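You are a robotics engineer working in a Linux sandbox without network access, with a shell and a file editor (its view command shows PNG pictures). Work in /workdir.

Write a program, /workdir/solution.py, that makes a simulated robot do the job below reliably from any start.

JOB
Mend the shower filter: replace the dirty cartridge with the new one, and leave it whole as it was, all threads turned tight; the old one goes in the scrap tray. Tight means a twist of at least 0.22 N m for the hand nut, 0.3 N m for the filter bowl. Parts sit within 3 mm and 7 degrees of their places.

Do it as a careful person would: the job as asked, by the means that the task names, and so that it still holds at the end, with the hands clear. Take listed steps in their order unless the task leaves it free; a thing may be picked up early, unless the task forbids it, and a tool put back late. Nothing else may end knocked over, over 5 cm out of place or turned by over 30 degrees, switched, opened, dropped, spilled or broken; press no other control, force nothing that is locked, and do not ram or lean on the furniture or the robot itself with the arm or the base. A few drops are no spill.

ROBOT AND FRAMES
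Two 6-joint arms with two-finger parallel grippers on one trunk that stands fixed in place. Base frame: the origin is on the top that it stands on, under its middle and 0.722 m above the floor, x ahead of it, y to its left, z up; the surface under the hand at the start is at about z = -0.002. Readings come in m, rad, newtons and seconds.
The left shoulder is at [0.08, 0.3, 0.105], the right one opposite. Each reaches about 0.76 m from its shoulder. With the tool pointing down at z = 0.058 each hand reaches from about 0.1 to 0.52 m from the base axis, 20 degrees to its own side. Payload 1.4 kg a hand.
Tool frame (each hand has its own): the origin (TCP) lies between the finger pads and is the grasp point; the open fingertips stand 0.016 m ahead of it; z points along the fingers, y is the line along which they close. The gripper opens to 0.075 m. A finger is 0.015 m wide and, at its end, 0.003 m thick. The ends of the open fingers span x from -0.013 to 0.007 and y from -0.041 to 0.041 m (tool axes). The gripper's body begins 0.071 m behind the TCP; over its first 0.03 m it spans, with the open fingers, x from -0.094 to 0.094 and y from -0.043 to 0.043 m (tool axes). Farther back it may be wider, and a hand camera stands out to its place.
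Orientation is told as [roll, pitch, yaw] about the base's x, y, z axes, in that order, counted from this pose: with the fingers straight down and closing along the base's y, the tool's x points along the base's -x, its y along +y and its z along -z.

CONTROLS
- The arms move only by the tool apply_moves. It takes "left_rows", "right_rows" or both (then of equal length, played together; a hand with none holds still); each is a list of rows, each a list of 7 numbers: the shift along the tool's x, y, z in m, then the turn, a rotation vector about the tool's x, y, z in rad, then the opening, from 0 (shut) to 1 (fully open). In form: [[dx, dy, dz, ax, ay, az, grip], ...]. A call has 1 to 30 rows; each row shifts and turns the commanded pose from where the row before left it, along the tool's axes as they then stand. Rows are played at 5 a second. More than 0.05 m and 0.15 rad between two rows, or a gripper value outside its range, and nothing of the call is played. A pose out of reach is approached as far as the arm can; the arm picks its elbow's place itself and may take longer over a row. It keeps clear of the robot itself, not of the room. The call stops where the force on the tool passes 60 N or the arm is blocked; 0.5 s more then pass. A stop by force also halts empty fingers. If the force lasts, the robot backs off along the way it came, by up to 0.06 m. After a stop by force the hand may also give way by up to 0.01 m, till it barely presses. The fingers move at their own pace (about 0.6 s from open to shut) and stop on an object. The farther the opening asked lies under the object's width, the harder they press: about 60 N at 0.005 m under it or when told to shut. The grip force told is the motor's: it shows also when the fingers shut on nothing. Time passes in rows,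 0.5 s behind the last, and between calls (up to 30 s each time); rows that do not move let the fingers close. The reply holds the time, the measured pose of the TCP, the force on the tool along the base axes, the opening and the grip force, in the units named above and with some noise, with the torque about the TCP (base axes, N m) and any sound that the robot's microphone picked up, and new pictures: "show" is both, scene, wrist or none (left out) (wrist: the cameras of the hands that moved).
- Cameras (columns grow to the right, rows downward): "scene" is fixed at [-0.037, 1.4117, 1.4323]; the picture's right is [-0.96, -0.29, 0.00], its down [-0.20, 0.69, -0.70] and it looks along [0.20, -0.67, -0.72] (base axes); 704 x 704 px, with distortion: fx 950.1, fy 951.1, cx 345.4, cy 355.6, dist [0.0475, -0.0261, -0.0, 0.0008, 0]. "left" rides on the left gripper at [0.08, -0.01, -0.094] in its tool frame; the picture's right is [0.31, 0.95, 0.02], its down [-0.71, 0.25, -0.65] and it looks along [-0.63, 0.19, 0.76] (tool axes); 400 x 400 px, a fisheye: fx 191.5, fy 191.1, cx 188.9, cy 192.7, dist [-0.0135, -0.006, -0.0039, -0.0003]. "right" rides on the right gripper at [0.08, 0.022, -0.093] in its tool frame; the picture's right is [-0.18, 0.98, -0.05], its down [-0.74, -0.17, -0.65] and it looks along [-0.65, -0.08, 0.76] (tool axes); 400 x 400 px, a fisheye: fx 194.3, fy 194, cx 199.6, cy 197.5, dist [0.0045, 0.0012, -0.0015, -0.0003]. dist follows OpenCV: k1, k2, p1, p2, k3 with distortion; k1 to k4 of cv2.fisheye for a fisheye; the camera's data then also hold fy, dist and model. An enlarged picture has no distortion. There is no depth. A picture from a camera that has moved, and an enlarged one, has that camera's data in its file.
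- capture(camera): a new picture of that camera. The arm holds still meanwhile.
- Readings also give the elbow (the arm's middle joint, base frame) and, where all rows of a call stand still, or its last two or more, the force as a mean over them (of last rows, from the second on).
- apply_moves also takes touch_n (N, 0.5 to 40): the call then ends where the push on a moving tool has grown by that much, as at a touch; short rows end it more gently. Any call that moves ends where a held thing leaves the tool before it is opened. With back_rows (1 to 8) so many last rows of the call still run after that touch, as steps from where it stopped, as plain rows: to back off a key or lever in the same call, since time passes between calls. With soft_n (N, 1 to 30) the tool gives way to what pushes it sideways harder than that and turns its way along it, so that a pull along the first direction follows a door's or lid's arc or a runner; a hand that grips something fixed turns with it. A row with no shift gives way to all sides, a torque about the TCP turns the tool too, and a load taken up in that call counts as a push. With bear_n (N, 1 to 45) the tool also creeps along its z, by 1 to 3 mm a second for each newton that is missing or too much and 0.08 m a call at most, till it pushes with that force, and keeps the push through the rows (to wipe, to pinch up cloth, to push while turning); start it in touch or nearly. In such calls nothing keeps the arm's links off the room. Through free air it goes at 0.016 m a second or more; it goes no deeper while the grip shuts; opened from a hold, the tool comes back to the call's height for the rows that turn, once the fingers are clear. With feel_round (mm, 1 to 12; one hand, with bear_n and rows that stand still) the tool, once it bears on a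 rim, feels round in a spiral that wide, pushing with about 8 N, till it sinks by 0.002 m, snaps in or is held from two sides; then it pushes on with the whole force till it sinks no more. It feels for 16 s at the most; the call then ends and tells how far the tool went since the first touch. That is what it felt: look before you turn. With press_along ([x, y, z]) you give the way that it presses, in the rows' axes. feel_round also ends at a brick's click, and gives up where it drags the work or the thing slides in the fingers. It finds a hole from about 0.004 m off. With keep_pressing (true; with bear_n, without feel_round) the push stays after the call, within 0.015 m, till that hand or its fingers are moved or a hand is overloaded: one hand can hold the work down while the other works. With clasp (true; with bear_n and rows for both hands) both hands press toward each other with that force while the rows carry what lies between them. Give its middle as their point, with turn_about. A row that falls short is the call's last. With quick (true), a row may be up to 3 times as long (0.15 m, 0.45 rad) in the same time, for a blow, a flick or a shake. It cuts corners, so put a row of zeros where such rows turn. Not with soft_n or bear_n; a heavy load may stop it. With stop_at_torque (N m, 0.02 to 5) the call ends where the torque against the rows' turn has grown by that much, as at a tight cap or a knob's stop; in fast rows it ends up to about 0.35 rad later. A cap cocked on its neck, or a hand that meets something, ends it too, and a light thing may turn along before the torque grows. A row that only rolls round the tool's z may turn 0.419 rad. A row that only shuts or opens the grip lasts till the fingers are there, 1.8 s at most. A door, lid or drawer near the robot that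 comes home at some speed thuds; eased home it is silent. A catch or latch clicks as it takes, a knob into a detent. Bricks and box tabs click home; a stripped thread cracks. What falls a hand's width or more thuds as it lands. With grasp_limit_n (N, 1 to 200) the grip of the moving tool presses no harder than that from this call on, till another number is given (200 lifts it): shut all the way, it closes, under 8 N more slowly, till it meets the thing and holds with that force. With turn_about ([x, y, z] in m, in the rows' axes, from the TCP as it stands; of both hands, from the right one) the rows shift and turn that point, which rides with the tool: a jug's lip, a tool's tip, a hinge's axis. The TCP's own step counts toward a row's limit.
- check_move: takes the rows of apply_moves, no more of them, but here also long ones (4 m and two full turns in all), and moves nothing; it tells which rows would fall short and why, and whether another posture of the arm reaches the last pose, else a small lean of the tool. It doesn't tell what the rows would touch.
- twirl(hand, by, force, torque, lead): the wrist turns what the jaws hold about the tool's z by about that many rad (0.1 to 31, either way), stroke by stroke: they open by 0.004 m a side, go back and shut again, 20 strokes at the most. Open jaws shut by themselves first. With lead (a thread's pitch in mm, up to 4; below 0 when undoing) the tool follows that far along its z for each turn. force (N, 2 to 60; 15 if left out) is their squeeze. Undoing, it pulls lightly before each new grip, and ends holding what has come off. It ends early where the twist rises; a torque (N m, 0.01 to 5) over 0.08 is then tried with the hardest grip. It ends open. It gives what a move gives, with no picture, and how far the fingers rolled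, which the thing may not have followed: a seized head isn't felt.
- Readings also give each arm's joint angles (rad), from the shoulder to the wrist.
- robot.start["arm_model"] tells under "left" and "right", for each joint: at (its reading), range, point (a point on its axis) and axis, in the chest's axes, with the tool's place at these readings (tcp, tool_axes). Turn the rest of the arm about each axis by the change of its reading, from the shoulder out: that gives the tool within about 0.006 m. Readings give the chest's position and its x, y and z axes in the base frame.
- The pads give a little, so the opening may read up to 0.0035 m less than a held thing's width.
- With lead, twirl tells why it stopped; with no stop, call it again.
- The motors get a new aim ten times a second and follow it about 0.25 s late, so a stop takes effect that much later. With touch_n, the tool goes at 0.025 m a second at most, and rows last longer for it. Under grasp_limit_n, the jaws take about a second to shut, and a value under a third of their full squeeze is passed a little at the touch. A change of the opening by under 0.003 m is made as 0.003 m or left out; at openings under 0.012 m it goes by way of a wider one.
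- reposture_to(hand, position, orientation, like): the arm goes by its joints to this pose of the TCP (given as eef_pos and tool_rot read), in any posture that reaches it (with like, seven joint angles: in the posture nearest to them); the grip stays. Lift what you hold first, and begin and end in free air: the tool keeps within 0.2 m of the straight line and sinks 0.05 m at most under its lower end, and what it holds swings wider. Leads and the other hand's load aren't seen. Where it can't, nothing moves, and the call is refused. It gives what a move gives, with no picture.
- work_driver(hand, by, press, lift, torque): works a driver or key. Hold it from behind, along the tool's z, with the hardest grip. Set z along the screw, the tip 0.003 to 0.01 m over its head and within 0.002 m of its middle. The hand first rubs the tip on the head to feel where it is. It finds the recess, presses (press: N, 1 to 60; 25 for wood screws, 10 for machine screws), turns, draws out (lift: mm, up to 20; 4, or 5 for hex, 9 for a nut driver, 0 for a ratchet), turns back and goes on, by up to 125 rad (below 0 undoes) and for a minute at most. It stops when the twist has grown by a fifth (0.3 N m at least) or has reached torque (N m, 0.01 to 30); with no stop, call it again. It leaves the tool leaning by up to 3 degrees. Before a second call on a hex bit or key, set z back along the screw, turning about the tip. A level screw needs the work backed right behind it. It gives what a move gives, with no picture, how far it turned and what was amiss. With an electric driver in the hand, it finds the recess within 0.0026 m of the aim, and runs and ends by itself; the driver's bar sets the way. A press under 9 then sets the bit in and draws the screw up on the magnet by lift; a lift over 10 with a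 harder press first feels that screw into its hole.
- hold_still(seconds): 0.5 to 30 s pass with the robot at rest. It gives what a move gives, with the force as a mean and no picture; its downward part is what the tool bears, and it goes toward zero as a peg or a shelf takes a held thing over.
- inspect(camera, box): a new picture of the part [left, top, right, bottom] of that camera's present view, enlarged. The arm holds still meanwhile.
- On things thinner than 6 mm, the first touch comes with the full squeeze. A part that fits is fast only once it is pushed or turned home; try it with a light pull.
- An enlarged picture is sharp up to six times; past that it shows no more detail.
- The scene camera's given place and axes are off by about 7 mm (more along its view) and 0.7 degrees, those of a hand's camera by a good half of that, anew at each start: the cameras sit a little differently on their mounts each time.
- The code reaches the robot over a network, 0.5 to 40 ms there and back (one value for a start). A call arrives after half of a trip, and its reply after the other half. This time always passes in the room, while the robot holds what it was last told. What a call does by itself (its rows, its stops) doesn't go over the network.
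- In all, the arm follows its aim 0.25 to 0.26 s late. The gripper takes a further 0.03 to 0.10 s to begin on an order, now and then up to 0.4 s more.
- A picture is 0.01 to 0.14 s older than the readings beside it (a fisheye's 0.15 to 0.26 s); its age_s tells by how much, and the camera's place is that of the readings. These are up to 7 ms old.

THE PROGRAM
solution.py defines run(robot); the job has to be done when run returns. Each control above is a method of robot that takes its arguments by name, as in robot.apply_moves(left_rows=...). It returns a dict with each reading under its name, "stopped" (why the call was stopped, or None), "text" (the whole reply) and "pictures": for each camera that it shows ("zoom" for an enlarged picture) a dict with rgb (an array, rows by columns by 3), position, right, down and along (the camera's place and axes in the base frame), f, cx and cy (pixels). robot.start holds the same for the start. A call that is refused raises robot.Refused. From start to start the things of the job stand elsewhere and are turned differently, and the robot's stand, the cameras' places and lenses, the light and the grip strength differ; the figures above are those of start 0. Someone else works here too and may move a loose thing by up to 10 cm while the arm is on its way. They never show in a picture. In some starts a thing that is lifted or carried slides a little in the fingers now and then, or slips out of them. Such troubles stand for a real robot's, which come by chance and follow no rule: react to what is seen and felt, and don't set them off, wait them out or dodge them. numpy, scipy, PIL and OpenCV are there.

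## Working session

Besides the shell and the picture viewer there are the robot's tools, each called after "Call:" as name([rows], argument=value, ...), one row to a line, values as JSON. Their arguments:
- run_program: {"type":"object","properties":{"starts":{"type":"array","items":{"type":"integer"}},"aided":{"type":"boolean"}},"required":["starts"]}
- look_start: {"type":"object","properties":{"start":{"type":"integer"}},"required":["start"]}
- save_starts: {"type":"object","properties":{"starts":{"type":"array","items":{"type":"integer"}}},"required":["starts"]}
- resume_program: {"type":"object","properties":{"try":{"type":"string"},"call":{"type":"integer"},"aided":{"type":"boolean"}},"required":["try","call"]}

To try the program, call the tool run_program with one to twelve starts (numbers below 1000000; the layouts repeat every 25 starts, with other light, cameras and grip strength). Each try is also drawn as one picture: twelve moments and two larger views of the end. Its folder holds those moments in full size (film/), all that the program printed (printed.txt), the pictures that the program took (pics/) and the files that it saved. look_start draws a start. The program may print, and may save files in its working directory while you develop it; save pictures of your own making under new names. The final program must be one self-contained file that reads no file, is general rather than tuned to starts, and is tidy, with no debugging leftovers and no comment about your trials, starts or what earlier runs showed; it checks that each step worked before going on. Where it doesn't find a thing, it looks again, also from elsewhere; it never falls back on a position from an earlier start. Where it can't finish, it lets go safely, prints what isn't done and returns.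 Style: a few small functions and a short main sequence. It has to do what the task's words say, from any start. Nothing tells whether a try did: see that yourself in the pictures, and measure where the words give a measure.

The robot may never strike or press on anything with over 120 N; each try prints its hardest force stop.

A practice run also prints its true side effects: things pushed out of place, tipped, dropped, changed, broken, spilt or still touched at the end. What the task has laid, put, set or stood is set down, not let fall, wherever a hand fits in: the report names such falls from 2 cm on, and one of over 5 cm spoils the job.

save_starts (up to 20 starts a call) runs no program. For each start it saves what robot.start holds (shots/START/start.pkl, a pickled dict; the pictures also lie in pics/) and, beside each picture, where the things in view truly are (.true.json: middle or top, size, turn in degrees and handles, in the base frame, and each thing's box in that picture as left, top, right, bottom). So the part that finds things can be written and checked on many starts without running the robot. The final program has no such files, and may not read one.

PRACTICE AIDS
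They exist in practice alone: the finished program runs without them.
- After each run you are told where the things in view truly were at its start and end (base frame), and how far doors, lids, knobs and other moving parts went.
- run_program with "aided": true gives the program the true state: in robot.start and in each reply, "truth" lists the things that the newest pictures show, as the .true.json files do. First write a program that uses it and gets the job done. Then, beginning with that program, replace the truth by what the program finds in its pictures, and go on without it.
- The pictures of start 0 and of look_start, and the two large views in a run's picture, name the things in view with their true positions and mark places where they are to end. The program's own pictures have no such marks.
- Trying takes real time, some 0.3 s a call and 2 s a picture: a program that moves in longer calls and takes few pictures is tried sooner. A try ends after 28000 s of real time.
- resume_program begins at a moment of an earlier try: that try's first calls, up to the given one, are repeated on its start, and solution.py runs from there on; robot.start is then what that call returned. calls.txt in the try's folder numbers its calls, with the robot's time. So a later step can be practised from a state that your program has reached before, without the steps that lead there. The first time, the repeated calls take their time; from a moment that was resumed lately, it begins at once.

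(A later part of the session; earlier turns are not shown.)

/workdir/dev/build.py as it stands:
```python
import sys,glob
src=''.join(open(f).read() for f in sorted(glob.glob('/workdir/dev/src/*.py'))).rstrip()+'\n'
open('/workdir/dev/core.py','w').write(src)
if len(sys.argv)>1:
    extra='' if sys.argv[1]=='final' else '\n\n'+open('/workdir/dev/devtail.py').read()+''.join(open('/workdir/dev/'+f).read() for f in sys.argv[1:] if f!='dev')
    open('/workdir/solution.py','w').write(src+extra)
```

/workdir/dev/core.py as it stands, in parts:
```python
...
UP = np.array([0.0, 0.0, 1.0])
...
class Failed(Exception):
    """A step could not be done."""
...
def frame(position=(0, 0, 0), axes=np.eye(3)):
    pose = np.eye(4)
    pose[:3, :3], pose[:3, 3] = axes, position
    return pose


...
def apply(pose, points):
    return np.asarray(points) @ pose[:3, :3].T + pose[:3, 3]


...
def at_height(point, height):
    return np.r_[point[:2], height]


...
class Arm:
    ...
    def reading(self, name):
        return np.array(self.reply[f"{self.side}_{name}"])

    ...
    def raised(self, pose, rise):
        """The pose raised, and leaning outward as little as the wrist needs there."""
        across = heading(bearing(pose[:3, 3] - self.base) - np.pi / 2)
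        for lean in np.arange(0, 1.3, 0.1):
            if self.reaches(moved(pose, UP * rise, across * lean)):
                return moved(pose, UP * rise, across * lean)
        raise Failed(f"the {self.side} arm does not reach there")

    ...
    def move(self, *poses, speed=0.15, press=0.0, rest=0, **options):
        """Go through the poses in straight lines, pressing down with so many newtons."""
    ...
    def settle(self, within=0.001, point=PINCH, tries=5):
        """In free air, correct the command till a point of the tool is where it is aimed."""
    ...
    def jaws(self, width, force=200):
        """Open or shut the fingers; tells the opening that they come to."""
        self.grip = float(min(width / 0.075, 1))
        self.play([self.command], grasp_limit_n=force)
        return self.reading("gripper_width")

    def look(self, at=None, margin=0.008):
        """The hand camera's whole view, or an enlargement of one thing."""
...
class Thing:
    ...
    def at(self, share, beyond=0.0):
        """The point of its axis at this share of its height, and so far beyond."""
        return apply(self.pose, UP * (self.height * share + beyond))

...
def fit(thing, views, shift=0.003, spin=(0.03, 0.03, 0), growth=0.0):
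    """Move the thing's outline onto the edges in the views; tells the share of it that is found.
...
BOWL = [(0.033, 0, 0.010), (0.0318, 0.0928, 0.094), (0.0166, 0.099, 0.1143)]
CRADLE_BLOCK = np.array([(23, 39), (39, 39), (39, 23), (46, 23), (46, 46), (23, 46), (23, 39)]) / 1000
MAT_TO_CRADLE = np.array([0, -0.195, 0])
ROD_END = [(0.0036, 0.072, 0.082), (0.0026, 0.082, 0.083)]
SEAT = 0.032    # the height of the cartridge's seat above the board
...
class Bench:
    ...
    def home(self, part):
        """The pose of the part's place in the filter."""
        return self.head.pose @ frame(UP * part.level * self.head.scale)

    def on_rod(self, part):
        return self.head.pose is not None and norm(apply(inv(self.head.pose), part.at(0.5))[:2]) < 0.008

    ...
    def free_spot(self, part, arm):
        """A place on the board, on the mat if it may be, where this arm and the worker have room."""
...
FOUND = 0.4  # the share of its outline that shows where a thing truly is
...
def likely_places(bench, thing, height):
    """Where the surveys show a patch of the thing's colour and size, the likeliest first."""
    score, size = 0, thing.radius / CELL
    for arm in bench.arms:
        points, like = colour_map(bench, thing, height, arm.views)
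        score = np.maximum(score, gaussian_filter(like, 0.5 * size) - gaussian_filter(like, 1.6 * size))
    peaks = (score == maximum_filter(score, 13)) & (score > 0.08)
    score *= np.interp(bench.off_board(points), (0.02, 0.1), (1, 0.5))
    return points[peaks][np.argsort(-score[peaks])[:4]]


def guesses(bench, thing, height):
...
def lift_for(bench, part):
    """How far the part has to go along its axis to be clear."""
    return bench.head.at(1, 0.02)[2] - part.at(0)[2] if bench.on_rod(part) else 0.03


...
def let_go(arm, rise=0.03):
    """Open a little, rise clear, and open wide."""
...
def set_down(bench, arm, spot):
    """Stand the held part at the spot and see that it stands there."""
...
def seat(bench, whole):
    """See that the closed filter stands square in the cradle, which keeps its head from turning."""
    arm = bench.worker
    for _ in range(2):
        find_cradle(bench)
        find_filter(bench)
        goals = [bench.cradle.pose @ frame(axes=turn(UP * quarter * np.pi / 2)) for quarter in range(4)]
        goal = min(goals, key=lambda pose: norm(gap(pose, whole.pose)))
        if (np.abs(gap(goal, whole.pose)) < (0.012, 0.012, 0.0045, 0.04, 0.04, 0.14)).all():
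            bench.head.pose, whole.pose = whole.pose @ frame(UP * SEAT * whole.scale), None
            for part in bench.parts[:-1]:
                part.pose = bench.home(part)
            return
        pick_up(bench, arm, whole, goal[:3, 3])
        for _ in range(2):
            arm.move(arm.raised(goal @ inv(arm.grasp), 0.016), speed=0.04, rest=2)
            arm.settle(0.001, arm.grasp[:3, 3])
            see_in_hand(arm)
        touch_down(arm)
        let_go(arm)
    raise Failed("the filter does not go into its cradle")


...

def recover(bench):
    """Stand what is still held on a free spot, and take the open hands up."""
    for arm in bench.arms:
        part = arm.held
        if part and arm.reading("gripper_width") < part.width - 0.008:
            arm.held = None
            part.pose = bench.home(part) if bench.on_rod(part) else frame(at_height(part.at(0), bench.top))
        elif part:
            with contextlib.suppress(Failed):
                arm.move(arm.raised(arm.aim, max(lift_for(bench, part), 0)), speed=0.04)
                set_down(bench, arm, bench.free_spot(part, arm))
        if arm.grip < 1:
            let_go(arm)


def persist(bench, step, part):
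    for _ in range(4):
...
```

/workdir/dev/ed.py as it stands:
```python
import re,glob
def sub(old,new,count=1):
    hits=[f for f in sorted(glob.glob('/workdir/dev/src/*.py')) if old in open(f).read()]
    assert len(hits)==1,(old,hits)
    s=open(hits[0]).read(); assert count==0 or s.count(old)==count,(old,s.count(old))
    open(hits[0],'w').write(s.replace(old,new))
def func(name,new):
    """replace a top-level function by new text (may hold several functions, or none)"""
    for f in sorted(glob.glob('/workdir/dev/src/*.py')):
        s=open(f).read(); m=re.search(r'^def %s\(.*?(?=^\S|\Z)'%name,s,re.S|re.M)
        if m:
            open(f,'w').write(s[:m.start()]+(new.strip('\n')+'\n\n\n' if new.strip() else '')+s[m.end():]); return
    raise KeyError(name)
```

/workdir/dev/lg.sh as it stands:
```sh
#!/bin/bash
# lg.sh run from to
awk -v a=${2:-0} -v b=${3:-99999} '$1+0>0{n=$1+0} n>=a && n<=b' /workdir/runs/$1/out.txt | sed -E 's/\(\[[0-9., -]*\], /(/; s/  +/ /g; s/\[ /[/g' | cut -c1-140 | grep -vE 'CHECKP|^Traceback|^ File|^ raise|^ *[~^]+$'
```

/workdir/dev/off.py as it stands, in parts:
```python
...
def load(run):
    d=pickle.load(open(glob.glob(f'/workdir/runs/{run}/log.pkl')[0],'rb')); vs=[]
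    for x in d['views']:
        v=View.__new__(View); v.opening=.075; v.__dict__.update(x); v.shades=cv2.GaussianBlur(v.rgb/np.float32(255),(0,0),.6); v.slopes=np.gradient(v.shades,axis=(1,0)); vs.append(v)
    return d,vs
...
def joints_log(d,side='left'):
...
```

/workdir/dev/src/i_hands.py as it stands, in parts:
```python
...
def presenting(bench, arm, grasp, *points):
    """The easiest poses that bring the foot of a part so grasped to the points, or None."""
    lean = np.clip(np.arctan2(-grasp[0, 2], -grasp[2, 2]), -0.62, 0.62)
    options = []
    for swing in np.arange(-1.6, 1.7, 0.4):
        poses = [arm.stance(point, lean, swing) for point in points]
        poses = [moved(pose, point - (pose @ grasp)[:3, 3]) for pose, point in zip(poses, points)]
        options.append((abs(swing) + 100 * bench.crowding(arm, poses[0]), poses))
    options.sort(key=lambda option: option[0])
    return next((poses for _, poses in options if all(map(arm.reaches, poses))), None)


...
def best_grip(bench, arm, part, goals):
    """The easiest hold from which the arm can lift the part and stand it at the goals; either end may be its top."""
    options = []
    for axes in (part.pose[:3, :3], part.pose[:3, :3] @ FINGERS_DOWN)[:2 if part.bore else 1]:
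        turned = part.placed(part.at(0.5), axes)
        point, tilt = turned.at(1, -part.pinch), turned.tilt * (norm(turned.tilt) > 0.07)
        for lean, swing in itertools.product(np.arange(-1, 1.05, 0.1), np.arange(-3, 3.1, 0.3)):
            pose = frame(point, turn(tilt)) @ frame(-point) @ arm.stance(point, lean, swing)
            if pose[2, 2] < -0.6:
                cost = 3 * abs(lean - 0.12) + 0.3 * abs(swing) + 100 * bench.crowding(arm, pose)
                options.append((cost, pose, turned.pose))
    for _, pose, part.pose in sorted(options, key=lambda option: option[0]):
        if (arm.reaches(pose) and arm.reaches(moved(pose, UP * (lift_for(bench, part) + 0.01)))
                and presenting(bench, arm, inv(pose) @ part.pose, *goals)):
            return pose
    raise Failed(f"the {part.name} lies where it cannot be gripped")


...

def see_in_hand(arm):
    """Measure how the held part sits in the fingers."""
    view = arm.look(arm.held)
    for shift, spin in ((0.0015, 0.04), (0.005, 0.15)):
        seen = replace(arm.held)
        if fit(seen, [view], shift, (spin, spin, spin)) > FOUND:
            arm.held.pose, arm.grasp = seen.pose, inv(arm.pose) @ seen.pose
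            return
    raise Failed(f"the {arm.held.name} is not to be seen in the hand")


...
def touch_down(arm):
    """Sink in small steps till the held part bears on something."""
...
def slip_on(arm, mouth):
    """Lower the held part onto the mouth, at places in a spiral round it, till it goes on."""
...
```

```bash
cd /workdir/dev; ./lg.sh 019_start105 100 300 | head -40; cat ../runs/019_start105/printed.txt | head; ls ../runs/019_start105
```

```text
100 fit best1 mat 0.72 at [404.9 361.6 10.8] d [-0.5 -0.3 0.5] tilt [-0.1 0.4 -11.6] s1.012
100 t154 > find_tray
111 < see_tray scrap tray True
111 t190 > locate new cartridge
123 fit best1 new cartridge 0.28 at [138.8 -116.4 27.6] d [-1.2 -4.4 -1.7] tilt [0.3 -0.9] s1.029 err [-3.2 -2.4 8.6] 90
123 fit best19 new cartridge 0.68 at [141.6 -117.4 22.3] d [2.9 -1. -5.3] tilt [-20.7 -87.1] s1.028 err [-0.4 -3.4 3.3] 90
123 t219 > seat filter
133 fit best9 cradle 0.47 at [361.8 164.4 11.6] d [-2.6 -0.9 0.3] tilt [-0.1 0.4 -11.6] s1.028
142 fit best10 filter 0.50 at [362.5 164.4 87.6] d [-0.6 -0.2 5.6] tilt [-0.4 0.9 -12.3] s1.030 err [2.5 -4.6 17.6] 0
151 fit best10 filter 0.56 at [363.3 164.5 88.4] d [0.8 0.1 0.9] tilt [-0.2 0.3 -11.4] s1.026 err [3.3 -4.5 18.4] 0
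151 t271 > put_aside new cartridge
151 t271 > locate new cartridge
160 fit best1 new cartridge 0.71 at [141.7 -117.2 23.4] d [-0. 0.2 1. ] tilt [-20.7 -87.3] s1.025 err [-0.3 -3.2 4.4] 90
160 t288 > pick_up left new cartridge [0.332 0.311 0.011] [0.332 0.311 0.061]
163 fit pick_up new cartridge 0.57 at [142.6 -117. 23.2] d [0.9 0.2 -0.1] tilt [20.9 87.9] s1.025 err [0.6 -3. 4.2] 90
168 < shut_on left new cartridge 26.6 z 28.4 lag [0.3 1.8 -5.1 -1.4] w 40.7 Tz 0.22 (-101.0, 0)
170 fit see_in_hand new cartridge 0.20 at [139.5 -112.4 46.8] d [-0.4 0.1 -0.1] tilt [20.9 88.7] s1.025 err [2.5 2.6 5.8] 89
170 fit see_in_hand new cartridge 0.30 at [137.2 -114. 48.1] d [-2.7 -1.5 1.2] tilt [21.2 87.8] s1.025 err [0.2 1. 7.1] 89
Trying again, as the new cartridge is not to be seen in the hand.
<run_path>.Failed: the new cartridge is not to be seen in the hand
170 t302 > recover
171 t303 > set_down left [0.332 0.311 0.011]
174 fit see_in_hand new cartridge 0.26 at [338.1 311.9 219.8] d [0.1 -0. -0.1] tilt [-0.8 22.1] s1.025 err [2.1 -0.1 3.8] 154
174 fit see_in_hand new cartridge 0.36 at [338.1 310. 218.8] d [0.1 -1.8 -1.2] tilt [1.5 22.3] s1.025 err [2.1 -2. 2.8] 154
 SOUND call 176 ['heard: thud']
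178 t314 > put_aside new cartridge
178 t314 > locate new cartridge
187 fit best1 new cartridge 0.18 at [334.3 310.6 217. ] d [-3.8 -1.3 -2.9] tilt [-1. 21.3] s1.025 err [136.3 39.6 198. ] 90
187 fit best19 new cartridge 0.19 at [343.5 309.5 225.5] d [9.3 -1.1 8.4] tilt [-90.1 20.7] s1.025 err [145.5 38.5 206.5] 90
187 fit best19 new cartridge 0.27 at [351.3 315.9 230. ] d [7.8 6.4 4.5] tilt [-87.7 19.1] s1.026 err [153.3 44.9 211. ] 90
187 fit best19 new cartridge 0.33 at [349.5 312.7 232.3] d [-1.8 -3.2 2.3] tilt [95.8 -3.1] s1.025 err [151.5 41.7 213.3] 90
188 t337 > survey right
228 t394 > survey left
275 fit best1 new cartridge 0.15 at [531.9 259.6 27.7] d [-4.1 -0.4 -1.5] tilt [-0.1 -0.2] s1.025 err [333.9 -11.4 8.7] 90
275 fit best19 new cartridge 0.32 at [519.2 262.5 23.6] d [-12.7 2.9 -4.1] tilt [-19. -93.] s1.026 err [321.2 -8.5 4.6] 90
275 fit best19 new cartridge 0.33 at [519.2 262.3 23.2] d [-0. -0.2 -0.5] tilt [17. 83.4] s1.026 err [321.2 -8.7 4.2] 90
275 fit best19 new cartridge 0.33 at [519.3 263.3 24.1] d [0.1 1. 0.9] tilt [17.1 83.3] s1.026 err [321.3 -7.7 5.1] 90
284 fit best1 new cartridge 0.16 at [251.9 124.9 30.6] d [-0.1 0.9 1.4] tilt [0.2 0.2] s1.025 err [53.9 -146.1 11.6] 90
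284 fit best19 new cartridge 0.34 at [252.2 125. 35.5] d [0.3 0.1 4.9] tilt [-18.6 -91.8] s1.025 err [54.2 -146. 16.5] 90
284 fit best19 new cartridge 0.33 at [252.1 124.9 36.8] d [-0.1 -0.1 1.3] tilt [17.6 84.6] s1.025 err [54.1 -146.1 17.8] 90
EXC bench)
    ~~~~~~~^^^^^^^
  File "solution.py", line 1277, in recover
    if TROUBLES[0]>TROUBLES[1]: raise KeyboardInterrupt
                                ^^^^^^^^^^^^^^^^^^^^^^^
KeyboardInterrupt
calls.txt
film
film.png
log.pkl
out.txt
pics
printed.txt
put_aside_new.cp
seat_filter.cp
solution.py
```

```bash
cd /workdir/runs; for r in 017_* 018_* 019_*; do echo -n "$r: "; grep -E "fit best1 mat|fit best[0-9]+ (filter|cradle) 0" $r/out.txt | awk '{print $4, $9, $NF}' | head -6 | tr '\n' '|' | cut -c1-150; echo; done; grep -hE "fit best[0-9]+ (filter|cradle|mat) 0" 019_start100/out.txt 019_start114/out.txt | cut -c1-120 | head -16
```

```text
017_start100: mat 6.7] s0.965|

017_start103: mat 2.8] s1.044|

017_start105: mat 7.6] s1.011|

017_start107: mat 6.5] s0.973|

017_start109: mat 5.4] s0.996|

017_start114: mat 9.9] s0.979|

018_start110: mat 6.8] s0.983|

018_start112: mat 10.] s1.038|

018_start113: mat 2.4] s1.011|

019_start100: filter 79.2] 0|filter 80.9] 0|mat 4.6] s0.974|cradle 8.3] s0.976|filter 80.1] 0|filter 81.2] 0|

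019_start105: filter 86.9] 0|filter 88.3] 0|mat 10.8] s1.012|cradle 11.6] s1.028|filter 87.6] 0|filter 88.4] 0|

019_start109: filter 86.8] 8|filter 87.5] 8|mat 7.5] s0.998|cradle 9.1] s1.000|filter 85.7] 8|filter 87.7] 8|

019_start114: filter 81.4] 5|filter 82.2] 5|mat 4.3] s0.968|cradle 7.7] s0.979|filter 81.2] 5|filter 82.3] 5|

91    fit best10 filter 0.49 at [315.7 224.9  79.2] d [ 3.7 -3.1 -2.8] tilt [ -0.    0.8 -11.1] s0.988 err [-6.3 -0.1 13
100    fit best10 filter 0.55 at [315.8 224.8  80.9] d [ 0.1 -0.1  1.7] tilt [ -0.1   0.3 -11.2] s0.976 err [-6.2 -0.2 1
100    fit best18 mat 0.66 at [354.9 411.3   4.6] d [ 6.9  3.3 -4.9] tilt [ -0.3   0.1 -11.5] s0.974
101    fit best1 mat 0.67 at [354.9 411.2   4.6] d [-0.  -0.1 -0.1] tilt [ -0.4   0.1 -11.5] s0.974
131    fit best9 cradle 0.40 at [313.9 225.5   8.3] d [-2.9  0.8  2.5] tilt [ -0.4   0.1 -11. ] s0.976
140    fit best10 filter 0.49 at [315.3 224.7  80.1] d [-0.5 -0.1 -1.9] tilt [ -0.1   0.8 -11.3] s0.981 err [-6.7 -0.3 1
149    fit best10 filter 0.52 at [315.5 225.1  81.2] d [0.3 0.4 1.1] tilt [  0.    0.7 -11. ] s0.974 err [-6.5  0.1 15.2
92    fit best10 filter 0.49 at [298.6 265.9  81.4] d [ 2.6 -6.1 -0.6] tilt [-5.1  1.1 -3.6] s0.980 err [-5.4  1.9 13.4]
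101    fit best10 filter 0.54 at [298.7 266.1  82.2] d [0.1 0.2 0.8] tilt [-5.1  0.9 -3.9] s0.979 err [-5.3  2.1 14.2] 5
101    fit best18 mat 0.68 at [313.3 450.4   3.9] d [ 5.3  2.4 -7.1] tilt [-0.4  0.4 -4.1] s0.970
102    fit best1 mat 0.67 at [313.2 450.3   4.3] d [-0.1 -0.1  0.4] tilt [-0.4  0.3 -4.1] s0.968
132    fit best9 cradle 0.40 at [298.3 262.1   7.7] d [-1.2  2.1  1.9] tilt [-0.5  0.2 -3.8] s0.979
141    fit best10 filter 0.51 at [298.8 265.9  81.2] d [ 0.1 -0.2 -0.8] tilt [-5.2  0.9 -3.5] s0.982 err [-5.2  1.9 13.2
150    fit best10 filter 0.57 at [298.9 266.   82.3] d [0.  0.1 1.2] tilt [-5.2  0.8 -3.8] s0.979 err [-5.1  2.  14.3] 5
185    fit best9 cradle 0.42 at [298.1 262.3   8.6] d [-1.4  2.3  2.8] tilt [-0.4  0.2 -3.8] s0.979
194    fit best10 filter 0.50 at [303.4 262.3  80.8] d [ 6.1 -0.5 -1.2] tilt [-0.   5.6 -3.9] s0.984 err [-3.6  0.3 12.8
```

```bash
cd /workdir/dev; cp -r src src_ctx4; cat > p5.py <<'EOF'
from ed import *
sub("[(23, 39), (39, 39), (39, 23), (46, 23), (46, 46), (23, 46), (23, 39)]","[(22, 39), (39, 39), (39, 22), (46, 22), (46, 46), (22, 46), (22, 39)]")
sub("""            arm.settle(0.001, arm.grasp[:3, 3])
            see_in_hand(arm)
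        touch_down(arm)
""","""            see_in_hand(arm)
        slip_on(arm, apply(goal, UP * 0.0085))
        touch_down(arm)
""")
sub("-0.62, 0.62)","-0.7, 0.7)")
sub("np.arange(-1, 1.05, 0.1), np.arange(-3, 3.1, 0.3)","np.arange(-1.2, 1.25, 0.1), np.arange(-3, 3.1, 0.3)")
sub("if pose[2, 2] < -0.6:","if pose[2, 2] < -0.76:")
func("see_in_hand",'''
def holds(arm, part):
    return abs(arm.reading("gripper_width") + 0.001 - part.width) < 0.005


def shut_on(arm, part, force):
    arm.settle(tries=3)
    arm.jaws(0, force)
    if not holds(arm, part):
        raise Failed(f"the fingers missed the {part.name}")


def see_in_hand(arm):
    """Check that the part is still held, and measure how it sits in the fingers if that can be seen."""
    if not holds(arm, arm.held):
        raise Failed(f"the {arm.held.name} has slipped out of the fingers")
    view = arm.look(arm.held)
    for shift, spin in ((0.0015, 0.04), (0.005, 0.15)):
        seen = replace(arm.held)
        if fit(seen, [view], shift, (spin, spin, spin)) > FOUND:
            arm.held.pose, arm.grasp = seen.pose, inv(arm.pose) @ seen.pose
            return
''')
func("shut_on","")
EOF
python3 p5.py; grep -n "def shut_on" -A8 src/i_hands.py; grep -h "shut_on" ../runs/018_*/out.txt | awk '{for(i=1;i<=NF;i++) if($i=="w") print $5,$6,$7,$(i+1)}' | sort | uniq -c | awk '{k=$2" "$3" "$4; if(!(k in lo)||$5<lo[k])lo[k]=$5; if($5>hi[k])hi[k]=$5} END{for(k in lo) print k, lo[k], hi[k]}' | sort; grep -h "STOP" ../runs/01[89]_*/out.txt | cut -c1-220 | sed 's/call [0-9]*//' | sort | uniq -c
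```

```text
69:def shut_on(arm, part, force):
70-    arm.settle(tries=3)
71-    arm.jaws(0, force)
72-    if not holds(arm, part):
73-        raise Failed(f"the fingers missed the {part.name}")
74-
75-
76-def see_in_hand(arm):
77-    """Check that the part is still held, and measure how it sits in the fingers if that can be seen."""
carbon block 25 39.3 42.9
dirty cartridge 25 38.9 42.9
filter bowl 12 32.1 32.6
filter bowl 200 32.1 33.3
filter bowl 25 32.0 32.0
filter bowl 30 32.1 33.9
hand nut 12 24.1 25.7
hand nut 200 24.1 26.6
hand nut 25 25.0 25.4
hand nut 30 24.7 26.9
new cartridge 25 38.9 43.5
spacer disc 25 43.5 47.7
      1   STOP  stopped in row 1 (left hand): the force on the tool passed its limit at 60 N (the readings are from after the stop); the commanded pose is now the mea
      1   STOP  stopped in row 15 (right hand): the torque grew by the amount asked; the commanded pose is now the measured one
      1   STOP  stopped in row 25 (right hand): the torque grew by the amount asked; the commanded pose is now the measured one
```

```bash
cd /workdir/dev; cat > p6.py <<'EOF'
from ed import *
func("recover",'''
def recover(bench):
    """Stand what is still held on a free spot, and take the open hands up."""
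    for arm in bench.arms:
        part = arm.held
        for _ in range(3):
            if arm.held and holds(arm, part):
                with contextlib.suppress(Failed):
                    arm.move(arm.raised(arm.aim, max(lift_for(bench, part), 0)), speed=0.04)
                    set_down(bench, arm, bench.cradle.at(0) if part is bench.filter else bench.free_spot(part, arm))
        if arm.held:
            arm.held = None
            part.pose = bench.home(part) if bench.on_rod(part) else frame(at_height(part.at(0), bench.top))
        if arm.grip < 1:
            let_go(arm)
''')
sub("""    peaks = (score == maximum_filter(score, 13)) & (score > 0.08)
""","""    peaks = (score == maximum_filter(score, 13)) & (score > 0.08)
    if bench.mat.pose is not None:
        across, along, _ = np.moveaxis(apply(inv(bench.mat.pose), points), -1, 0)
        peaks &= (across < LEAFLET[0]) | (along < LEAFLET[1])
""")
sub("""ROD_END = [""","""LEAFLET = (0.15, -0.14)  # where the leaflet's stand begins, in the mat's frame
ROD_END = [""")
EOF
python3 p6.py; python3 build.py dev; python3 -c "import core"
```

```text
(no output)
```

Call:
run_program(starts=[112,116,105,109], aided=true)

```text
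start 112: the program ran to its end; ended at 1048 s after 953 calls; force stops 0; side effects: none; picture: runs/020_start112/film.png
truly, at the start (base frame, m): new cartridge middle [0.304, -0.242, 0.024], turned 19.0 degrees; spacer disc middle [0.338, 0.207, 0.081], turned -97.0 degrees; carbon block middle [0.338, 0.207, 0.101], turned -97.0 degrees; filter bowl middle [0.338, 0.207, 0.099], turned -97.0 degrees; dirty cartridge middle [0.338, 0.207, 0.057], turned -97.0 degrees; scrap tray top [0.386, 0.019, 0.009], turned 83.0 degrees; filter head middle [0.338, 0.207, 0.065], turned -97.0 degrees; folded yellow t-shirt middle [0.563, -0.258, 0.029], turned 84.0 degrees; folded red t-shirt middle [0.553, -0.25, 0.008], turned 82.0 degrees; linen tray middle [0.557, -0.255, -0.001], turned 83.0 degrees; service board middle [0.328, 0.128, 0.002], turned -97.0 degrees; blue dish middle [0.517, -0.436, 0.002], turned 91.0 degrees; filter leaflet middle [0.619, 0.464, 0.126], turned -97.0 degrees; cedar block middle [0.639, 0.194, 0.011], turned -59.0 degrees; scrap tray middle [0.386, 0.019, 0.017], turned 83.0 degrees; teal t-shirt middle [0.567, 0.003, 0.025], its own corners (two of the hem, then the upper outer ends) [[0.645, 0.003, -0.005], [0.584, -0.007, -0.006], [0.555, 0.096, -0.006], [0.623, -0.074, -0.006]], the middle of its top edge [0.493, 0.048, -0.001], 20% lying open
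truly, at the end (base frame, m): new cartridge middle [0.304, -0.242, 0.024], turned 19.0 degrees; spacer disc middle [0.328, 0.211, 0.088], turned -99.0 degrees; carbon block middle [0.328, 0.211, 0.108], turned -100.0 degrees; filter bowl middle [0.327, 0.211, 0.106], turned -98.0 degrees; dirty cartridge middle [0.328, 0.211, 0.064], turned -99.0 degrees; scrap tray top [0.386, 0.019, 0.009], turned 83.0 degrees; filter head middle [0.327, 0.211, 0.072], turned -98.0 degrees; blue dish middle [0.517, -0.436, 0.002], turned 91.0 degrees; service board middle [0.329, 0.128, 0.002], turned -97.0 degrees

start 116: the program ran to its end; ended at 1524 s after 1081 calls; force stops 0; side effects: none; picture: runs/020_start116/film.png
truly, at the start (base frame, m): new cartridge middle [0.205, -0.382, 0.024], turned -18.0 degrees; spacer disc middle [0.317, 0.031, 0.077], turned -101.0 degrees; carbon block middle [0.317, 0.031, 0.096], turned -101.0 degrees; filter bowl middle [0.317, 0.031, 0.094], turned -6.0 degrees; dirty cartridge middle [0.317, 0.031, 0.055], turned -101.0 degrees; scrap tray top [0.259, -0.272, 0.01], turned -120.0 degrees; scrap tray middle [0.259, -0.272, 0.017], turned -120.0 degrees; teal t-shirt middle [0.534, -0.182, 0.027], its own corners (two of the hem, then the upper outer ends) [[0.612, -0.188, -0.003], [0.55, -0.193, -0.004], [0.528, -0.089, -0.004], [0.584, -0.263, -0.004]], the middle of its top edge [0.462, -0.132, 0.001], 20% lying open; folded yellow t-shirt middle [0.512, -0.443, 0.032], turned 80.0 degrees; folded red t-shirt middle [0.503, -0.434, 0.01], turned 78.0 degrees; linen tray middle [0.506, -0.439, 0.001], turned 79.0 degrees; filter leaflet middle [0.624, 0.271, 0.128], turned -97.0 degrees; filter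 head middle [0.317, 0.031, 0.063], turned -101.0 degrees; service board middle [0.304, -0.042, 0.004], turned -101.0 degrees; cedar block middle [0.531, 0.012, 0.006], turned 74.0 degrees; blue dish middle [0.464, -0.611, 0.003], turned 79.0 degrees
truly, at the end (base frame, m): new cartridge middle [0.318, 0.032, 0.055], turned -124.0 degrees; spacer disc middle [0.317, 0.032, 0.077], turned -122.0 degrees; carbon block middle [0.317, 0.031, 0.096], turned -67.0 degrees; hand nut middle [0.317, 0.031, 0.121], turned 137.0 degrees; filter bowl middle [0.414, 0.277, 0.062], turned 134.0 degrees; dirty cartridge middle [0.274, -0.279, 0.028], turned -76.0 degrees; scrap tray top [0.259, -0.272, 0.01], turned -120.0 degrees; scrap tray middle [0.259, -0.272, 0.017], turned -120.0 degrees; folded yellow t-shirt middle [0.512, -0.443, 0.032], turned 80.0 degrees; blue dish middle [0.464, -0.611, 0.003], turned 79.0 degrees; folded red t-shirt middle [0.503, -0.434, 0.01], turned 78.0 degrees; linen tray middle [0.506, -0.439, 0.001], turned 79.0 degrees
truly, parts that move: brown carton back bottom flap turns from 90 (shut) to 0 (open) degrees: 0 at the start, 0 to 0 on the way, 0 at the end

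start 105: the program ran to its end; ended at 2354 s after 1550 calls; force stops 0; side effects: none; picture: runs/020_start105/film.png
truly, at the start (base frame, m): new cartridge middle [0.142, -0.114, 0.019], turned 77.0 degrees; spacer disc middle [0.36, 0.169, 0.085], turned -101.0 degrees; carbon block middle [0.36, 0.169, 0.105], turned -101.0 degrees; hand nut middle [0.36, 0.169, 0.128], turned 52.0 degrees; filter bowl middle [0.36, 0.169, 0.105], turned -105.0 degrees; dirty cartridge middle [0.36, 0.169, 0.062], turned -101.0 degrees; scrap tray top [0.4, -0.001, 0.015], turned -98.0 degrees; filter head middle [0.36, 0.169, 0.07], turned -101.0 degrees; folded yellow t-shirt middle [0.551, -0.31, 0.035], turned 80.0 degrees; folded red t-shirt middle [0.542, -0.301, 0.014], turned 77.0 degrees; linen tray middle [0.545, -0.306, 0.005], turned 79.0 degrees; cedar block middle [0.544, 0.158, 0.022], turned 82.0 degrees; blue dish middle [0.482, -0.471, 0.008], turned 79.0 degrees; service board middle [0.345, 0.093, 0.008], turned -101.0 degrees; filter leaflet middle [0.666, 0.398, 0.131], turned -102.0 degrees; scrap tray middle [0.4, -0.001, 0.022], turned -98.0 degrees
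truly, at the end (base frame, m): new cartridge middle [0.36, 0.169, 0.062], turned -18.0 degrees; spacer disc middle [0.36, 0.169, 0.085], turned -102.0 degrees; carbon block middle [0.36, 0.169, 0.105], turned -73.0 degrees; filter bowl middle [0.36, 0.169, 0.103], turned -165.0 degrees; dirty cartridge middle [0.401, 0.001, 0.033], turned -159.0 degrees; scrap tray top [0.4, -0.001, 0.015], turned -98.0 degrees; blue dish middle [0.482, -0.471, 0.008], turned 79.0 degrees; filter head middle [0.36, 0.169, 0.07], turned -102.0 degrees
truly, parts that move: brown carton left wall turns from 90 (shut) to 0 (open) degrees: 2 at the start, 2 to 2 on the way, 2 at the end; brown carton left bottom flap turns from 90 (shut) to 0 (open) degrees: 0 at the start, 0 to 0 on the way, 0 at the end; brown carton back wall turns from 90 (shut) to 0 (open) degrees: 178 at the start, 178 to 178 on the way, 178 at the end; brown carton right bottom flap turns from 90 (shut) to 0 (open) degrees: -0 at the start, -0 to -0 on the way, -0 at the end; brown carton back bottom flap turns from 90 (shut) to 0 (open) degrees: 0 at the start, 0 to 0 on the way, 0 at the end

start 109: the program ran to its end; ended at 1216 s after 1078 calls; force stops 0; side effects: none; picture: runs/020_start109/film.png
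truly, at the start (base frame, m): new cartridge middle [0.227, -0.202, 0.024], turned -71.0 degrees; spacer disc middle [0.35, 0.233, 0.084], turned -82.0 degrees; carbon block middle [0.348, 0.231, 0.104], turned -79.0 degrees; filter bowl middle [0.349, 0.232, 0.102], turned 83.0 degrees; dirty cartridge middle [0.353, 0.234, 0.062], turned -77.0 degrees; scrap tray top [0.367, 0.062, 0.01], turned -4.0 degrees; filter head middle [0.353, 0.234, 0.07], turned -66.0 degrees; blue dish middle [0.437, -0.388, 0.004], turned 88.0 degrees; folded yellow t-shirt middle [0.539, -0.231, 0.031], turned 83.0 degrees; cedar block middle [0.515, 0.235, 0.006], turned 102.0 degrees; folded red t-shirt middle [0.529, -0.222, 0.01], turned 81.0 degrees; linen tray middle [0.532, -0.227, 0.001], turned 82.0 degrees; service board middle [0.308, 0.147, 0.004], turned -98.0 degrees; scrap tray middle [0.367, 0.062, 0.017], turned -4.0 degrees; filter leaflet middle [0.613, 0.482, 0.128], turned -96.0 degrees; teal t-shirt middle [0.548, 0.03, 0.027], its own corners (two of the hem, then the upper outer ends) [[0.626, 0.029, -0.003], [0.564, 0.02, -0.004], [0.537, 0.124, -0.004], [0.602, -0.048, -0.004]], the middle of its top edge [0.474, 0.077, 0.001], 20% lying open
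truly, at the end (base frame, m): new cartridge middle [0.227, -0.202, 0.024], turned -71.0 degrees; spacer disc middle [0.315, 0.225, 0.083], turned -90.0 degrees; carbon block middle [0.316, 0.225, 0.102], turned -85.0 degrees; filter bowl middle [0.316, 0.226, 0.101], turned 79.0 degrees; dirty cartridge middle [0.313, 0.225, 0.061], turned -84.0 degrees; scrap tray top [0.367, 0.062, 0.01], turned -4.0 degrees; blue dish middle [0.437, -0.388, 0.004], turned 88.0 degrees; filter head middle [0.313, 0.225, 0.068], turned -74.0 degrees; service board middle [0.309, 0.147, 0.004], turned -98.0 degrees
```

```bash
cd /workdir/dev; for s in 112 116 105 109; do echo == $s; grep -E "Trying|not mended|is mended|STOP|SOUND|real time" ../runs/020_start$s/out.txt | cut -c1-130; done; ./lg.sh 020_start112 85 240 | grep -v "find_mount" | head -48
```

```text
== 112
  STOP call 208 stopped in row 6 (left hand): the held thing left the tool; the commanded pose is now the measured one
Trying again, as the left arm was stopped in row 6 (left hand): the held thing left the tool; the commanded pose is now the measur
Trying again, as the filter does not go into its cradle.
Trying again, as the filter does not go into its cradle.
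Trying again, as the filter does not go on.
The filter is not mended: the filter could not be put where it belongs.
real time 1890 cpu 98 sim 1047.7
== 116
Trying again, as the hand nut has left its thread.
Trying again, as the hand nut has left its thread.
Trying again, as the rod is not to be seen.
Trying again, as the rod is not to be seen.
The filter is not mended: the hand nut could not be put where it belongs.
real time 1955 cpu 70 sim 1524.4
== 105
Trying again, as the dirty cartridge does not stand where it was put.
  STOP call 1044 stopped in row 11 (left hand): the torque grew by the amount asked; the commanded pose is now the measured one
  STOP call 1129 stopped in row 3 (left hand): the held thing left the tool; the commanded pose is now the measured one
Trying again, as the left arm was stopped in row 3 (left hand): the held thing left the tool; the commanded pose is now the measur
Trying again, as the filter bowl has left its thread.
  STOP call 1514 stopped in row 6 (left hand): the torque grew by the amount asked; the commanded pose is now the measured one
The filter is mended and the dirty cartridge is in the scrap tray.
real time 3161 cpu 152 sim 2353.9
== 109
Trying again, as the filter does not go on.
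Trying again, as the filter does not go on.
Trying again, as the filter does not go on.
Trying again, as the filter does not go on.
The filter is not mended: the filter could not be put where it belongs.
real time 2312 cpu 139 sim 1215.7
90 fit best10 filter 0.49 at [336.5 212.7 88.4] d [-3.5 -3.3 6.4] tilt [0. 1.1 -7.2] s1.031 err [-1.5 5.7 23.4] 0
99 fit best10 filter 0.55 at [336.6 212.6 89.5] d [0. -0.1 1.1] tilt [0.2 0.9 -6.9] s1.028 err [-1.4 5.6 24.5] 0
99 fit best18 mat 0.67 at [361.8 411.7 11. ] d [9.8 -4.3 -3.3] tilt [0.1 0.7 -7.2] s1.023
100 fit best1 mat 0.68 at [361.7 411.6 11.1] d [-0. -0.1 0.1] tilt [0.1 0.8 -7.2] s1.023
100 t152 > find_tray
109 < see_tray scrap tray True
109 t176 > locate new cartridge
121 fit best1 new cartridge 0.72 at [312.8 -243.2 17.2] d [0.8 0.8 -12.5] tilt [-0.3 0.5] s1.031 err [8.8 -1.2 -6.8] 0
121 t202 > seat filter
131 fit best9 cradle 0.51 at [334.6 212.7 15.2] d [-2.1 0. 4.2] tilt [0.2 0.8 -7.1] s1.028
140 fit best10 filter 0.51 at [337.2 212.8 87.5] d [0.6 0.2 5.5] tilt [0.3 1.1 -6.9] s1.039 err [-0.8 5.8 22.5] 0
149 fit best10 filter 0.55 at [337.8 212.7 87.1] d [0.7 -0.2 -0.4] tilt [0. 0.6 -7.1] s1.047 err [-0.2 5.7 22.1] 0
149 t252 > pick_up left filter [0.335 0.213 0.015]
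152 fit pick_up filter 0.60 at [338.2 212.5 87.1] d [0.3 -0.2 0. ] tilt [0.1 0.6 -7.1] s1.047 err [0.2 5.5 22.1] 0
154 < shut_on left filter 57 z 158.0 lag [-0.3 -0.1 0.7 -0.4] w 33.3 Tz -0.01 (-97.0, 0)
156 fit see_in_hand filter 0.58 at [332.9 214.7 108. ] d [0.4 0.4 -0.5] tilt [0.6 2. -7.3] s1.047 err [0.9 5.7 22. ] 2
158 fit see_in_hand filter 0.58 at [332.5 213.7 98.9] d [0.1 -0. -0.3] tilt [0.6 2.4 -7. ] s1.047 err [1.5 5.7 21.9] 2
160 fit see_in_hand filter 0.58 at [332. 213.1 98.9] d [0. -0. -0.1] tilt [0.6 2.4 -7.1] s1.047 err [1. 6.1 21.9] 2
160 t264 > slip_on left [0.335 0.213 0.024]
167 slip_on sw0.01 z 166.0 lag [4.3 -2.5 -0. 1.6] w 33.3 Tz 0.02 (-97.0, 1) foot [-6.5 3.5 -6. ]
168 fit see_in_hand filter 0.58 at [330.5 215.3 94.4] d [0.1 -0.1 0.1] tilt [0.5 1.4 -7.3] s1.047 err [1.5 6.3 21.4] 1
171 < touch_down left z 165.9 lag [4.4 -2.6 -1.2 2.4] w 33.3 Tz 0.04 (-97.0, 1)
184 fit best9 cradle 0.39 at [335.8 212.5 11.2] d [-0.4 3.5 0.1] tilt [0.1 0.8 -7.2] s1.047
193 fit best10 filter 0.51 at [327.9 216.5 94.7] d [-2.6 1.2 12.7] tilt [0.3 1. -7.1] s1.041 err [-1.1 6.5 22.7] 0
202 fit best10 filter 0.55 at [328. 216. 95.9] d [0.1 -0.5 1.1] tilt [0.2 0.8 -6.4] s1.036 err [-1. 6. 23.9] 0
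202 t321 > pick_up left filter [0.336 0.213 0.011]
205 fit pick_up filter 0.57 at [327.9 215.9 96. ] d [-0.1 -0.1 0.1] tilt [0.2 0.6 -6.4] s1.036 err [-1.1 5.9 24. ] 0
207 < shut_on left filter 57 z 166.0 lag [1.5 -0.5 0.6 -2.6] w 33.0 Tz -0.01 (-97.0, 0)
 STOP call 208 stopped in row 6 (left hand): the held thing left the tool; the commanded pose is now the measured one
Trying again, as the left arm was stopped in row 6 (left hand): the held thing left the tool; the commanded pose is now the measured one.
<run_path>.Failed: the left arm was stopped in row 6 (left hand): the held thing left the tool; the commanded pose is now the measured one
208 t329 > recover
211 t332 > seat filter
220 fit best9 cradle 0.36 at [335.2 212.8 13.4] d [-1.3 1.7 2.3] tilt [0.2 0.8 -6.9] s1.036
229 fit best10 filter 0.49 at [327.8 216.3 91.7] d [-3.7 1.4 9.7] tilt [1.6 6.8 -8.9] s1.047 err [1.8 4.3 20.7] 7
238 fit best10 filter 0.54 at [327.4 217.7 93.5] d [-0.4 1.3 1.8] tilt [3.1 6.9 -7.5] s1.041 err [1.4 5.7 22.5] 7
238 t376 > pick_up left filter [0.335 0.213 0.013]
```

```bash
cd /workdir/dev; ./lg.sh 020_start109 121 260 | head -32; cat > x1.py <<'EOF'
from off import *
d,vs=load(sys.argv[1]); a,b=int(sys.argv[2]),int(sys.argv[3]); side=sys.argv[4] if len(sys.argv)>4 else 'left'
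L=joints_log(d,side); foot=np.array([-.016,0,float(sys.argv[5]) if len(sys.argv)>5 else .155])
for i in range(a,b):
    if i in L:
        x=L[i]; print(i,len(x['k'].get(side+'_rows',[])),'lead',((x['q']-x['m'])*1e3).round(0),'tau',x['tau'].round(2),'m',(x['m']*1e3).round(0),'foot',(apply(x['pose'],foot)*1e3).round(1))
EOF
python3 x1.py 020_start109 153 182
```

```text
121 fit best1 new cartridge 0.11 at [226.1 -228.8 26.4] d [2.1 -0.8 1.4] tilt [0.1 0.1] s1.000 err [-0.9 -26.8 2.4] 0
121 fit best19 new cartridge 0.29 at [224.7 -218.3 25.8] d [-1.4 10.5 -0.5] tilt [92.5 -13. ] s1.000 err [-2.3 -16.3 1.8] 0
121 fit best19 new cartridge 0.72 at [219.6 -204.5 27.7] d [-5.1 13.9 1.9] tilt [-0.3 1. ] s0.997 err [-7.4 -2.5 3.7] 0
121 t208 > seat filter
131 fit best9 cradle 0.51 at [313.8 215.6 9.6] d [-2.7 -1.5 2.1] tilt [0. 0.9 -8.2] s1.000
140 fit best10 filter 0.45 at [347.8 226.4 87. ] d [0. -0.3 5. ] tilt [4.4 -5.9 20.6] s1.003 err [-5.2 -7.6 17. ] 8
149 fit best10 filter 0.50 at [347.4 226.6 88.4] d [-0.4 0.2 1.3] tilt [4.6 -6. 21.2] s0.996 err [-5.6 -7.4 18.4] 8
149 t264 > pick_up left filter [0.314 0.216 0.01 ]
152 fit pick_up filter 0.57 at [347.4 226.4 88.6] d [-0.1 -0.2 0.2] tilt [4.7 -6.2 21.2] s0.996 err [-5.6 -7.6 18.6] 8
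154 < shut_on left filter 57 z 156.1 lag [-0.6 -0. -0.5 -0.5] w 31.9 Tz 0.01 (-66.0, 8)
156 fit see_in_hand filter 0.55 at [342. 227.1 106.4] d [0.2 0.2 0.1] tilt [5.1 -3.8 21.2] s0.996 err [-4. -7.9 19.4] 6
158 fit see_in_hand filter 0.53 at [319.3 217. 91.7] d [0. -0.1 0.1] tilt [0.5 0.9 -6.6] s0.996 err [-4.7 -6. 19.7] 1
160 fit see_in_hand filter 0.57 at [318.4 216.7 91.6] d [-0.1 0.1 -0. ] tilt [0.5 1.2 -6.7] s0.996 err [-4.6 -5.3 19.6] 1
160 t276 > slip_on left [0.314 0.216 0.018]
167 slip_on sw-0.49 z 157.8 lag [3.3 0.2 -4.9 2.5] w 31.9 Tz 0.0 (-96.0, 0) foot [-2.8 -1.2 -1.1]
168 fit see_in_hand filter 0.58 at [312.5 214.5 89.9] d [0.2 -0.2 0.1] tilt [-0.4 0.7 -7. ] s0.996 err [-3.5 -5.5 18.9] 0
170 fit see_in_hand filter 0.57 at [312.8 214.6 91.8] d [0. -0. 0.] tilt [0. 1.8 -6.9] s0.996 err [-4.2 -5.4 19.8] 1
177 slip_on sw-0.49 z 158.0 lag [1.4 -0.3 -5.1 -1.6] w 31.9 Tz -0.03 (-96.0, 0) foot [0.4 -0.3 -0.9]
178 fit see_in_hand filter 0.58 at [314.4 215.8 90.1] d [0. -0. -0.] tilt [-0.4 0. -6.7] s0.996 err [-3.6 -6.2 19.1] 0
180 fit see_in_hand filter 0.57 at [313.8 216.1 90.6] d [0. -0. -0.1] tilt [0.2 1.6 -6.7] s0.996 err [-4.2 -5.9 19.6] 1
187 slip_on sw-0.49 z 157.6 lag [0.8 -0.1 -4.6 2. ] w 31.6 Tz 0.03 (-96.0, 1) foot [0.6 -2.7 -1.4]
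188 fit see_in_hand filter 0.58 at [315.1 213.8 89.6] d [0.1 -0.1 0. ] tilt [-0.9 0.3 -6.8] s0.996 err [-3.9 -7.2 19.6] 1
190 fit see_in_hand filter 0.57 at [315.6 213.6 91. ] d [0. -0. -0.] tilt [-0.4 1.6 -6.8] s0.996 err [-4.4 -6.4 20. ] 1
197 slip_on sw-0.50 z 157.4 lag [1. 0.3 -4.4 -2.3] w 31.6 Tz -0.02 (-96.0, 1) foot [0.5 1.3 -1.6]
198 fit see_in_hand filter 0.58 at [315. 216.8 89.3] d [-0.1 0.1 -0. ] tilt [0.2 0.6 -6.5] s0.996 err [-3. -6.2 19.3] 1
200 fit see_in_hand filter 0.57 at [314.3 217.2 90.8] d [-0.1 0.1 0. ] tilt [0.7 1.6 -6.6] s0.996 err [-4.7 -4.8 19.8] 1
207 slip_on sw-0.49 z 157.9 lag [0.9 1. -4.9 1.1] w 31.6 Tz -0.05 (-96.0, 0) foot [-0.9 -2.3 -1.1]
208 fit see_in_hand filter 0.57 at [313.8 213.8 89.9] d [-0. 0. 0.] tilt [-0.4 0.5 -6.7] s0.996 err [-3.2 -6.2 18.9] 0
210 fit see_in_hand filter 0.58 at [313.2 214.1 91.5] d [0. 0. -0.] tilt [0. 1.6 -6.7] s0.996 err [-3.8 -4.9 20.5] 1
217 slip_on sw-0.49 z 157.9 lag [1. -0.6 -4.9 0.6] w 31.6 Tz -0.01 (-96.0, 0) foot [1.8 -1.2 -1.1]
218 fit see_in_hand filter 0.58 at [316.4 214.7 89.9] d [0.2 -0.2 0. ] tilt [-0.6 0.1 -6.6] s0.996 err [-3.6 -6.3 18.9] 0
220 fit see_in_hand filter 0.57 at [316.3 215.2 91.5] d [-0. -0. 0.] tilt [-0. 1.7 -6.8] s0.996 err [-3.7 -5.8 20.5] 1
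153 5 lead [ -1.   7.  14. -10.  -2.  -0.] tau [-0.12 -0.58 -0.65 -0.12  0.16 -0.05] m [ 335.   84. 1558. 1320. 1733.   11.] foot [391.9 239.2  20.6]
154 1 lead [-2.  6. 13. -9. -2. -1.] tau [ 0.1  -0.05 -0.1   0.04 -0.   -0.  ] m [ 335.   85. 1558. 1318. 1732.   11.] foot [392.1 238.6  20.2]
155 6 lead [ -2. -26. -45.  11.  15.  -3.] tau [-0.35  2.96  3.31  0.57 -0.19  0.03] m [ 335.  130. 1436. 1438. 1726.   11.] foot [383.5 239.7  36.4]
157 7 lead [  6. -33. -15.  38.  -8. -12.] tau [ 0.03  1.63  0.58 -1.04 -0.03 -0.05] m [ 356.  110. 1517. 1442. 1579. -467.] foot [347.3 209.5  17.4]
159 3 lead [  8. -26. -21.  37.   2.  -6.] tau [-0.27  2.22  1.7  -0.51  0.06 -0.01] m [ 357.  110. 1518. 1444. 1574. -487.] foot [345.8 208.4  17.2]
161 1 lead [  5. -31.  -1.  13.   3.  -3.] tau [-0.08  0.9  -0.26 -1.16 -0.02 -0.06] m [ 360.  111. 1517. 1441. 1573. -489.] foot [347.  206.9  17. ]
162 1 lead [  4. -33.  -8.  25.  -2.  -3.] tau [-0.32  1.3   0.2  -1.12  0.17 -0.12] m [ 363.  104. 1524. 1439. 1576. -488.] foot [345.9 207.4  17.2]
163 1 lead [  2. -39. -19.  29.  -3.  -3.] tau [-0.2   1.92  1.56 -0.42  0.05 -0.06] m [ 364.  106. 1522. 1443. 1574. -488.] foot [344.8 206.7  17.3]
164 1 lead [ -5. -43. -25.  34.   4.  -4.] tau [ 0.01  2.57  2.2  -0.44 -0.15 -0.01] m [ 359.  104. 1525. 1444. 1564. -486.] foot [342.7 205.9  16.9]
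165 1 lead [ -6. -46. -27.  26.  16.  -4.] tau [ 0.06  2.8   2.48 -0.33 -0.26  0.01] m [ 358.  102. 1523. 1457. 1567. -487.] foot [339.1 208.2  17.8]
166 4 lead [ -6.  -9.   3. -12.  15.  -3.] tau [ 0.17 -0.15 -0.47 -0.46 -0.3   0.  ] m [ 359.   75. 1560. 1425. 1568. -488.] foot [341.1 207.6  16.1]
167 1 lead [ -7.  10.  18. -23.   6.  -3.] tau [-0.01 -1.49 -1.4  -0.07 -0.06  0.  ] m [ 359.   76. 1561. 1424. 1566. -488.] foot [340.8 207.1  15.7]
169 4 lead [ -5. -10. -41.  26.  16.  -3.] tau [ 0.13  2.59  3.07  0.41 -0.36  0.14] m [ 357.  104. 1525. 1454. 1567. -488.] foot [339.8 208.2  17. ]
171 1 lead [ -5. -31.  -6.   9.  15.  -6.] tau [ 0.01  1.59  0.63 -0.85 -0.09 -0.1 ] m [ 355.  103. 1527. 1444. 1567. -490.] foot [342.8 207.9  16.7]
172 1 lead [ -4. -38. -20.  17.  19.  -3.] tau [ 0.34  2.22  1.27 -0.87 -0.28  0.03] m [ 353.  104. 1527. 1447. 1566. -492.] foot [342.1 208.6  16.6]
173 1 lead [ -1. -43. -23.  19.  21.   4.] tau [ 0.03  2.51  2.56  0.06 -0.23  0.02] m [ 351.  102. 1528. 1448. 1566. -491.] foot [341.8 209.3  16.9]
174 1 lead [  5. -45. -26.  22.  17.   2.] tau [-0.24  2.5   1.4  -1.01 -0.03 -0.12] m [ 357.   99. 1528. 1447. 1572. -487.] foot [342.2 209.3  17.7]
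175 1 lead [  3. -47. -28.  24.  18.   1.] tau [ 0.08  2.44  1.15 -1.14 -0.13 -0.05] m [ 360.   97. 1528. 1448. 1571. -487.] foot [341.8 208.2  18.4]
176 4 lead [ 4. -9.  4. -6. 14.  1.] tau [-0.39  0.24  0.2   0.17  0.02 -0.01] m [ 359.   70. 1565. 1419. 1571. -487.] foot [342.8 208.1  16.7]
177 1 lead [  4.  12.  17. -14.   6.   3.] tau [-0.26 -0.75 -1.24 -0.19 -0.01 -0.1 ] m [ 360.   69. 1568. 1415. 1568. -488.] foot [343.  206.7  16.1]
179 4 lead [  5. -12. -42.  32.  15.   3.] tau [-0.17  2.69  2.99  0.24 -0.1   0.02] m [ 359.  103. 1531. 1448. 1570. -488.] foot [340.6 208.8  16.1]
181 1 lead [  7. -11. -16.  12.  15.   6.] tau [-0.19  1.18  0.89 -0.21 -0.07 -0.04] m [ 360.  102. 1533. 1442. 1570. -487.] foot [342.  207.8  15.7]
```

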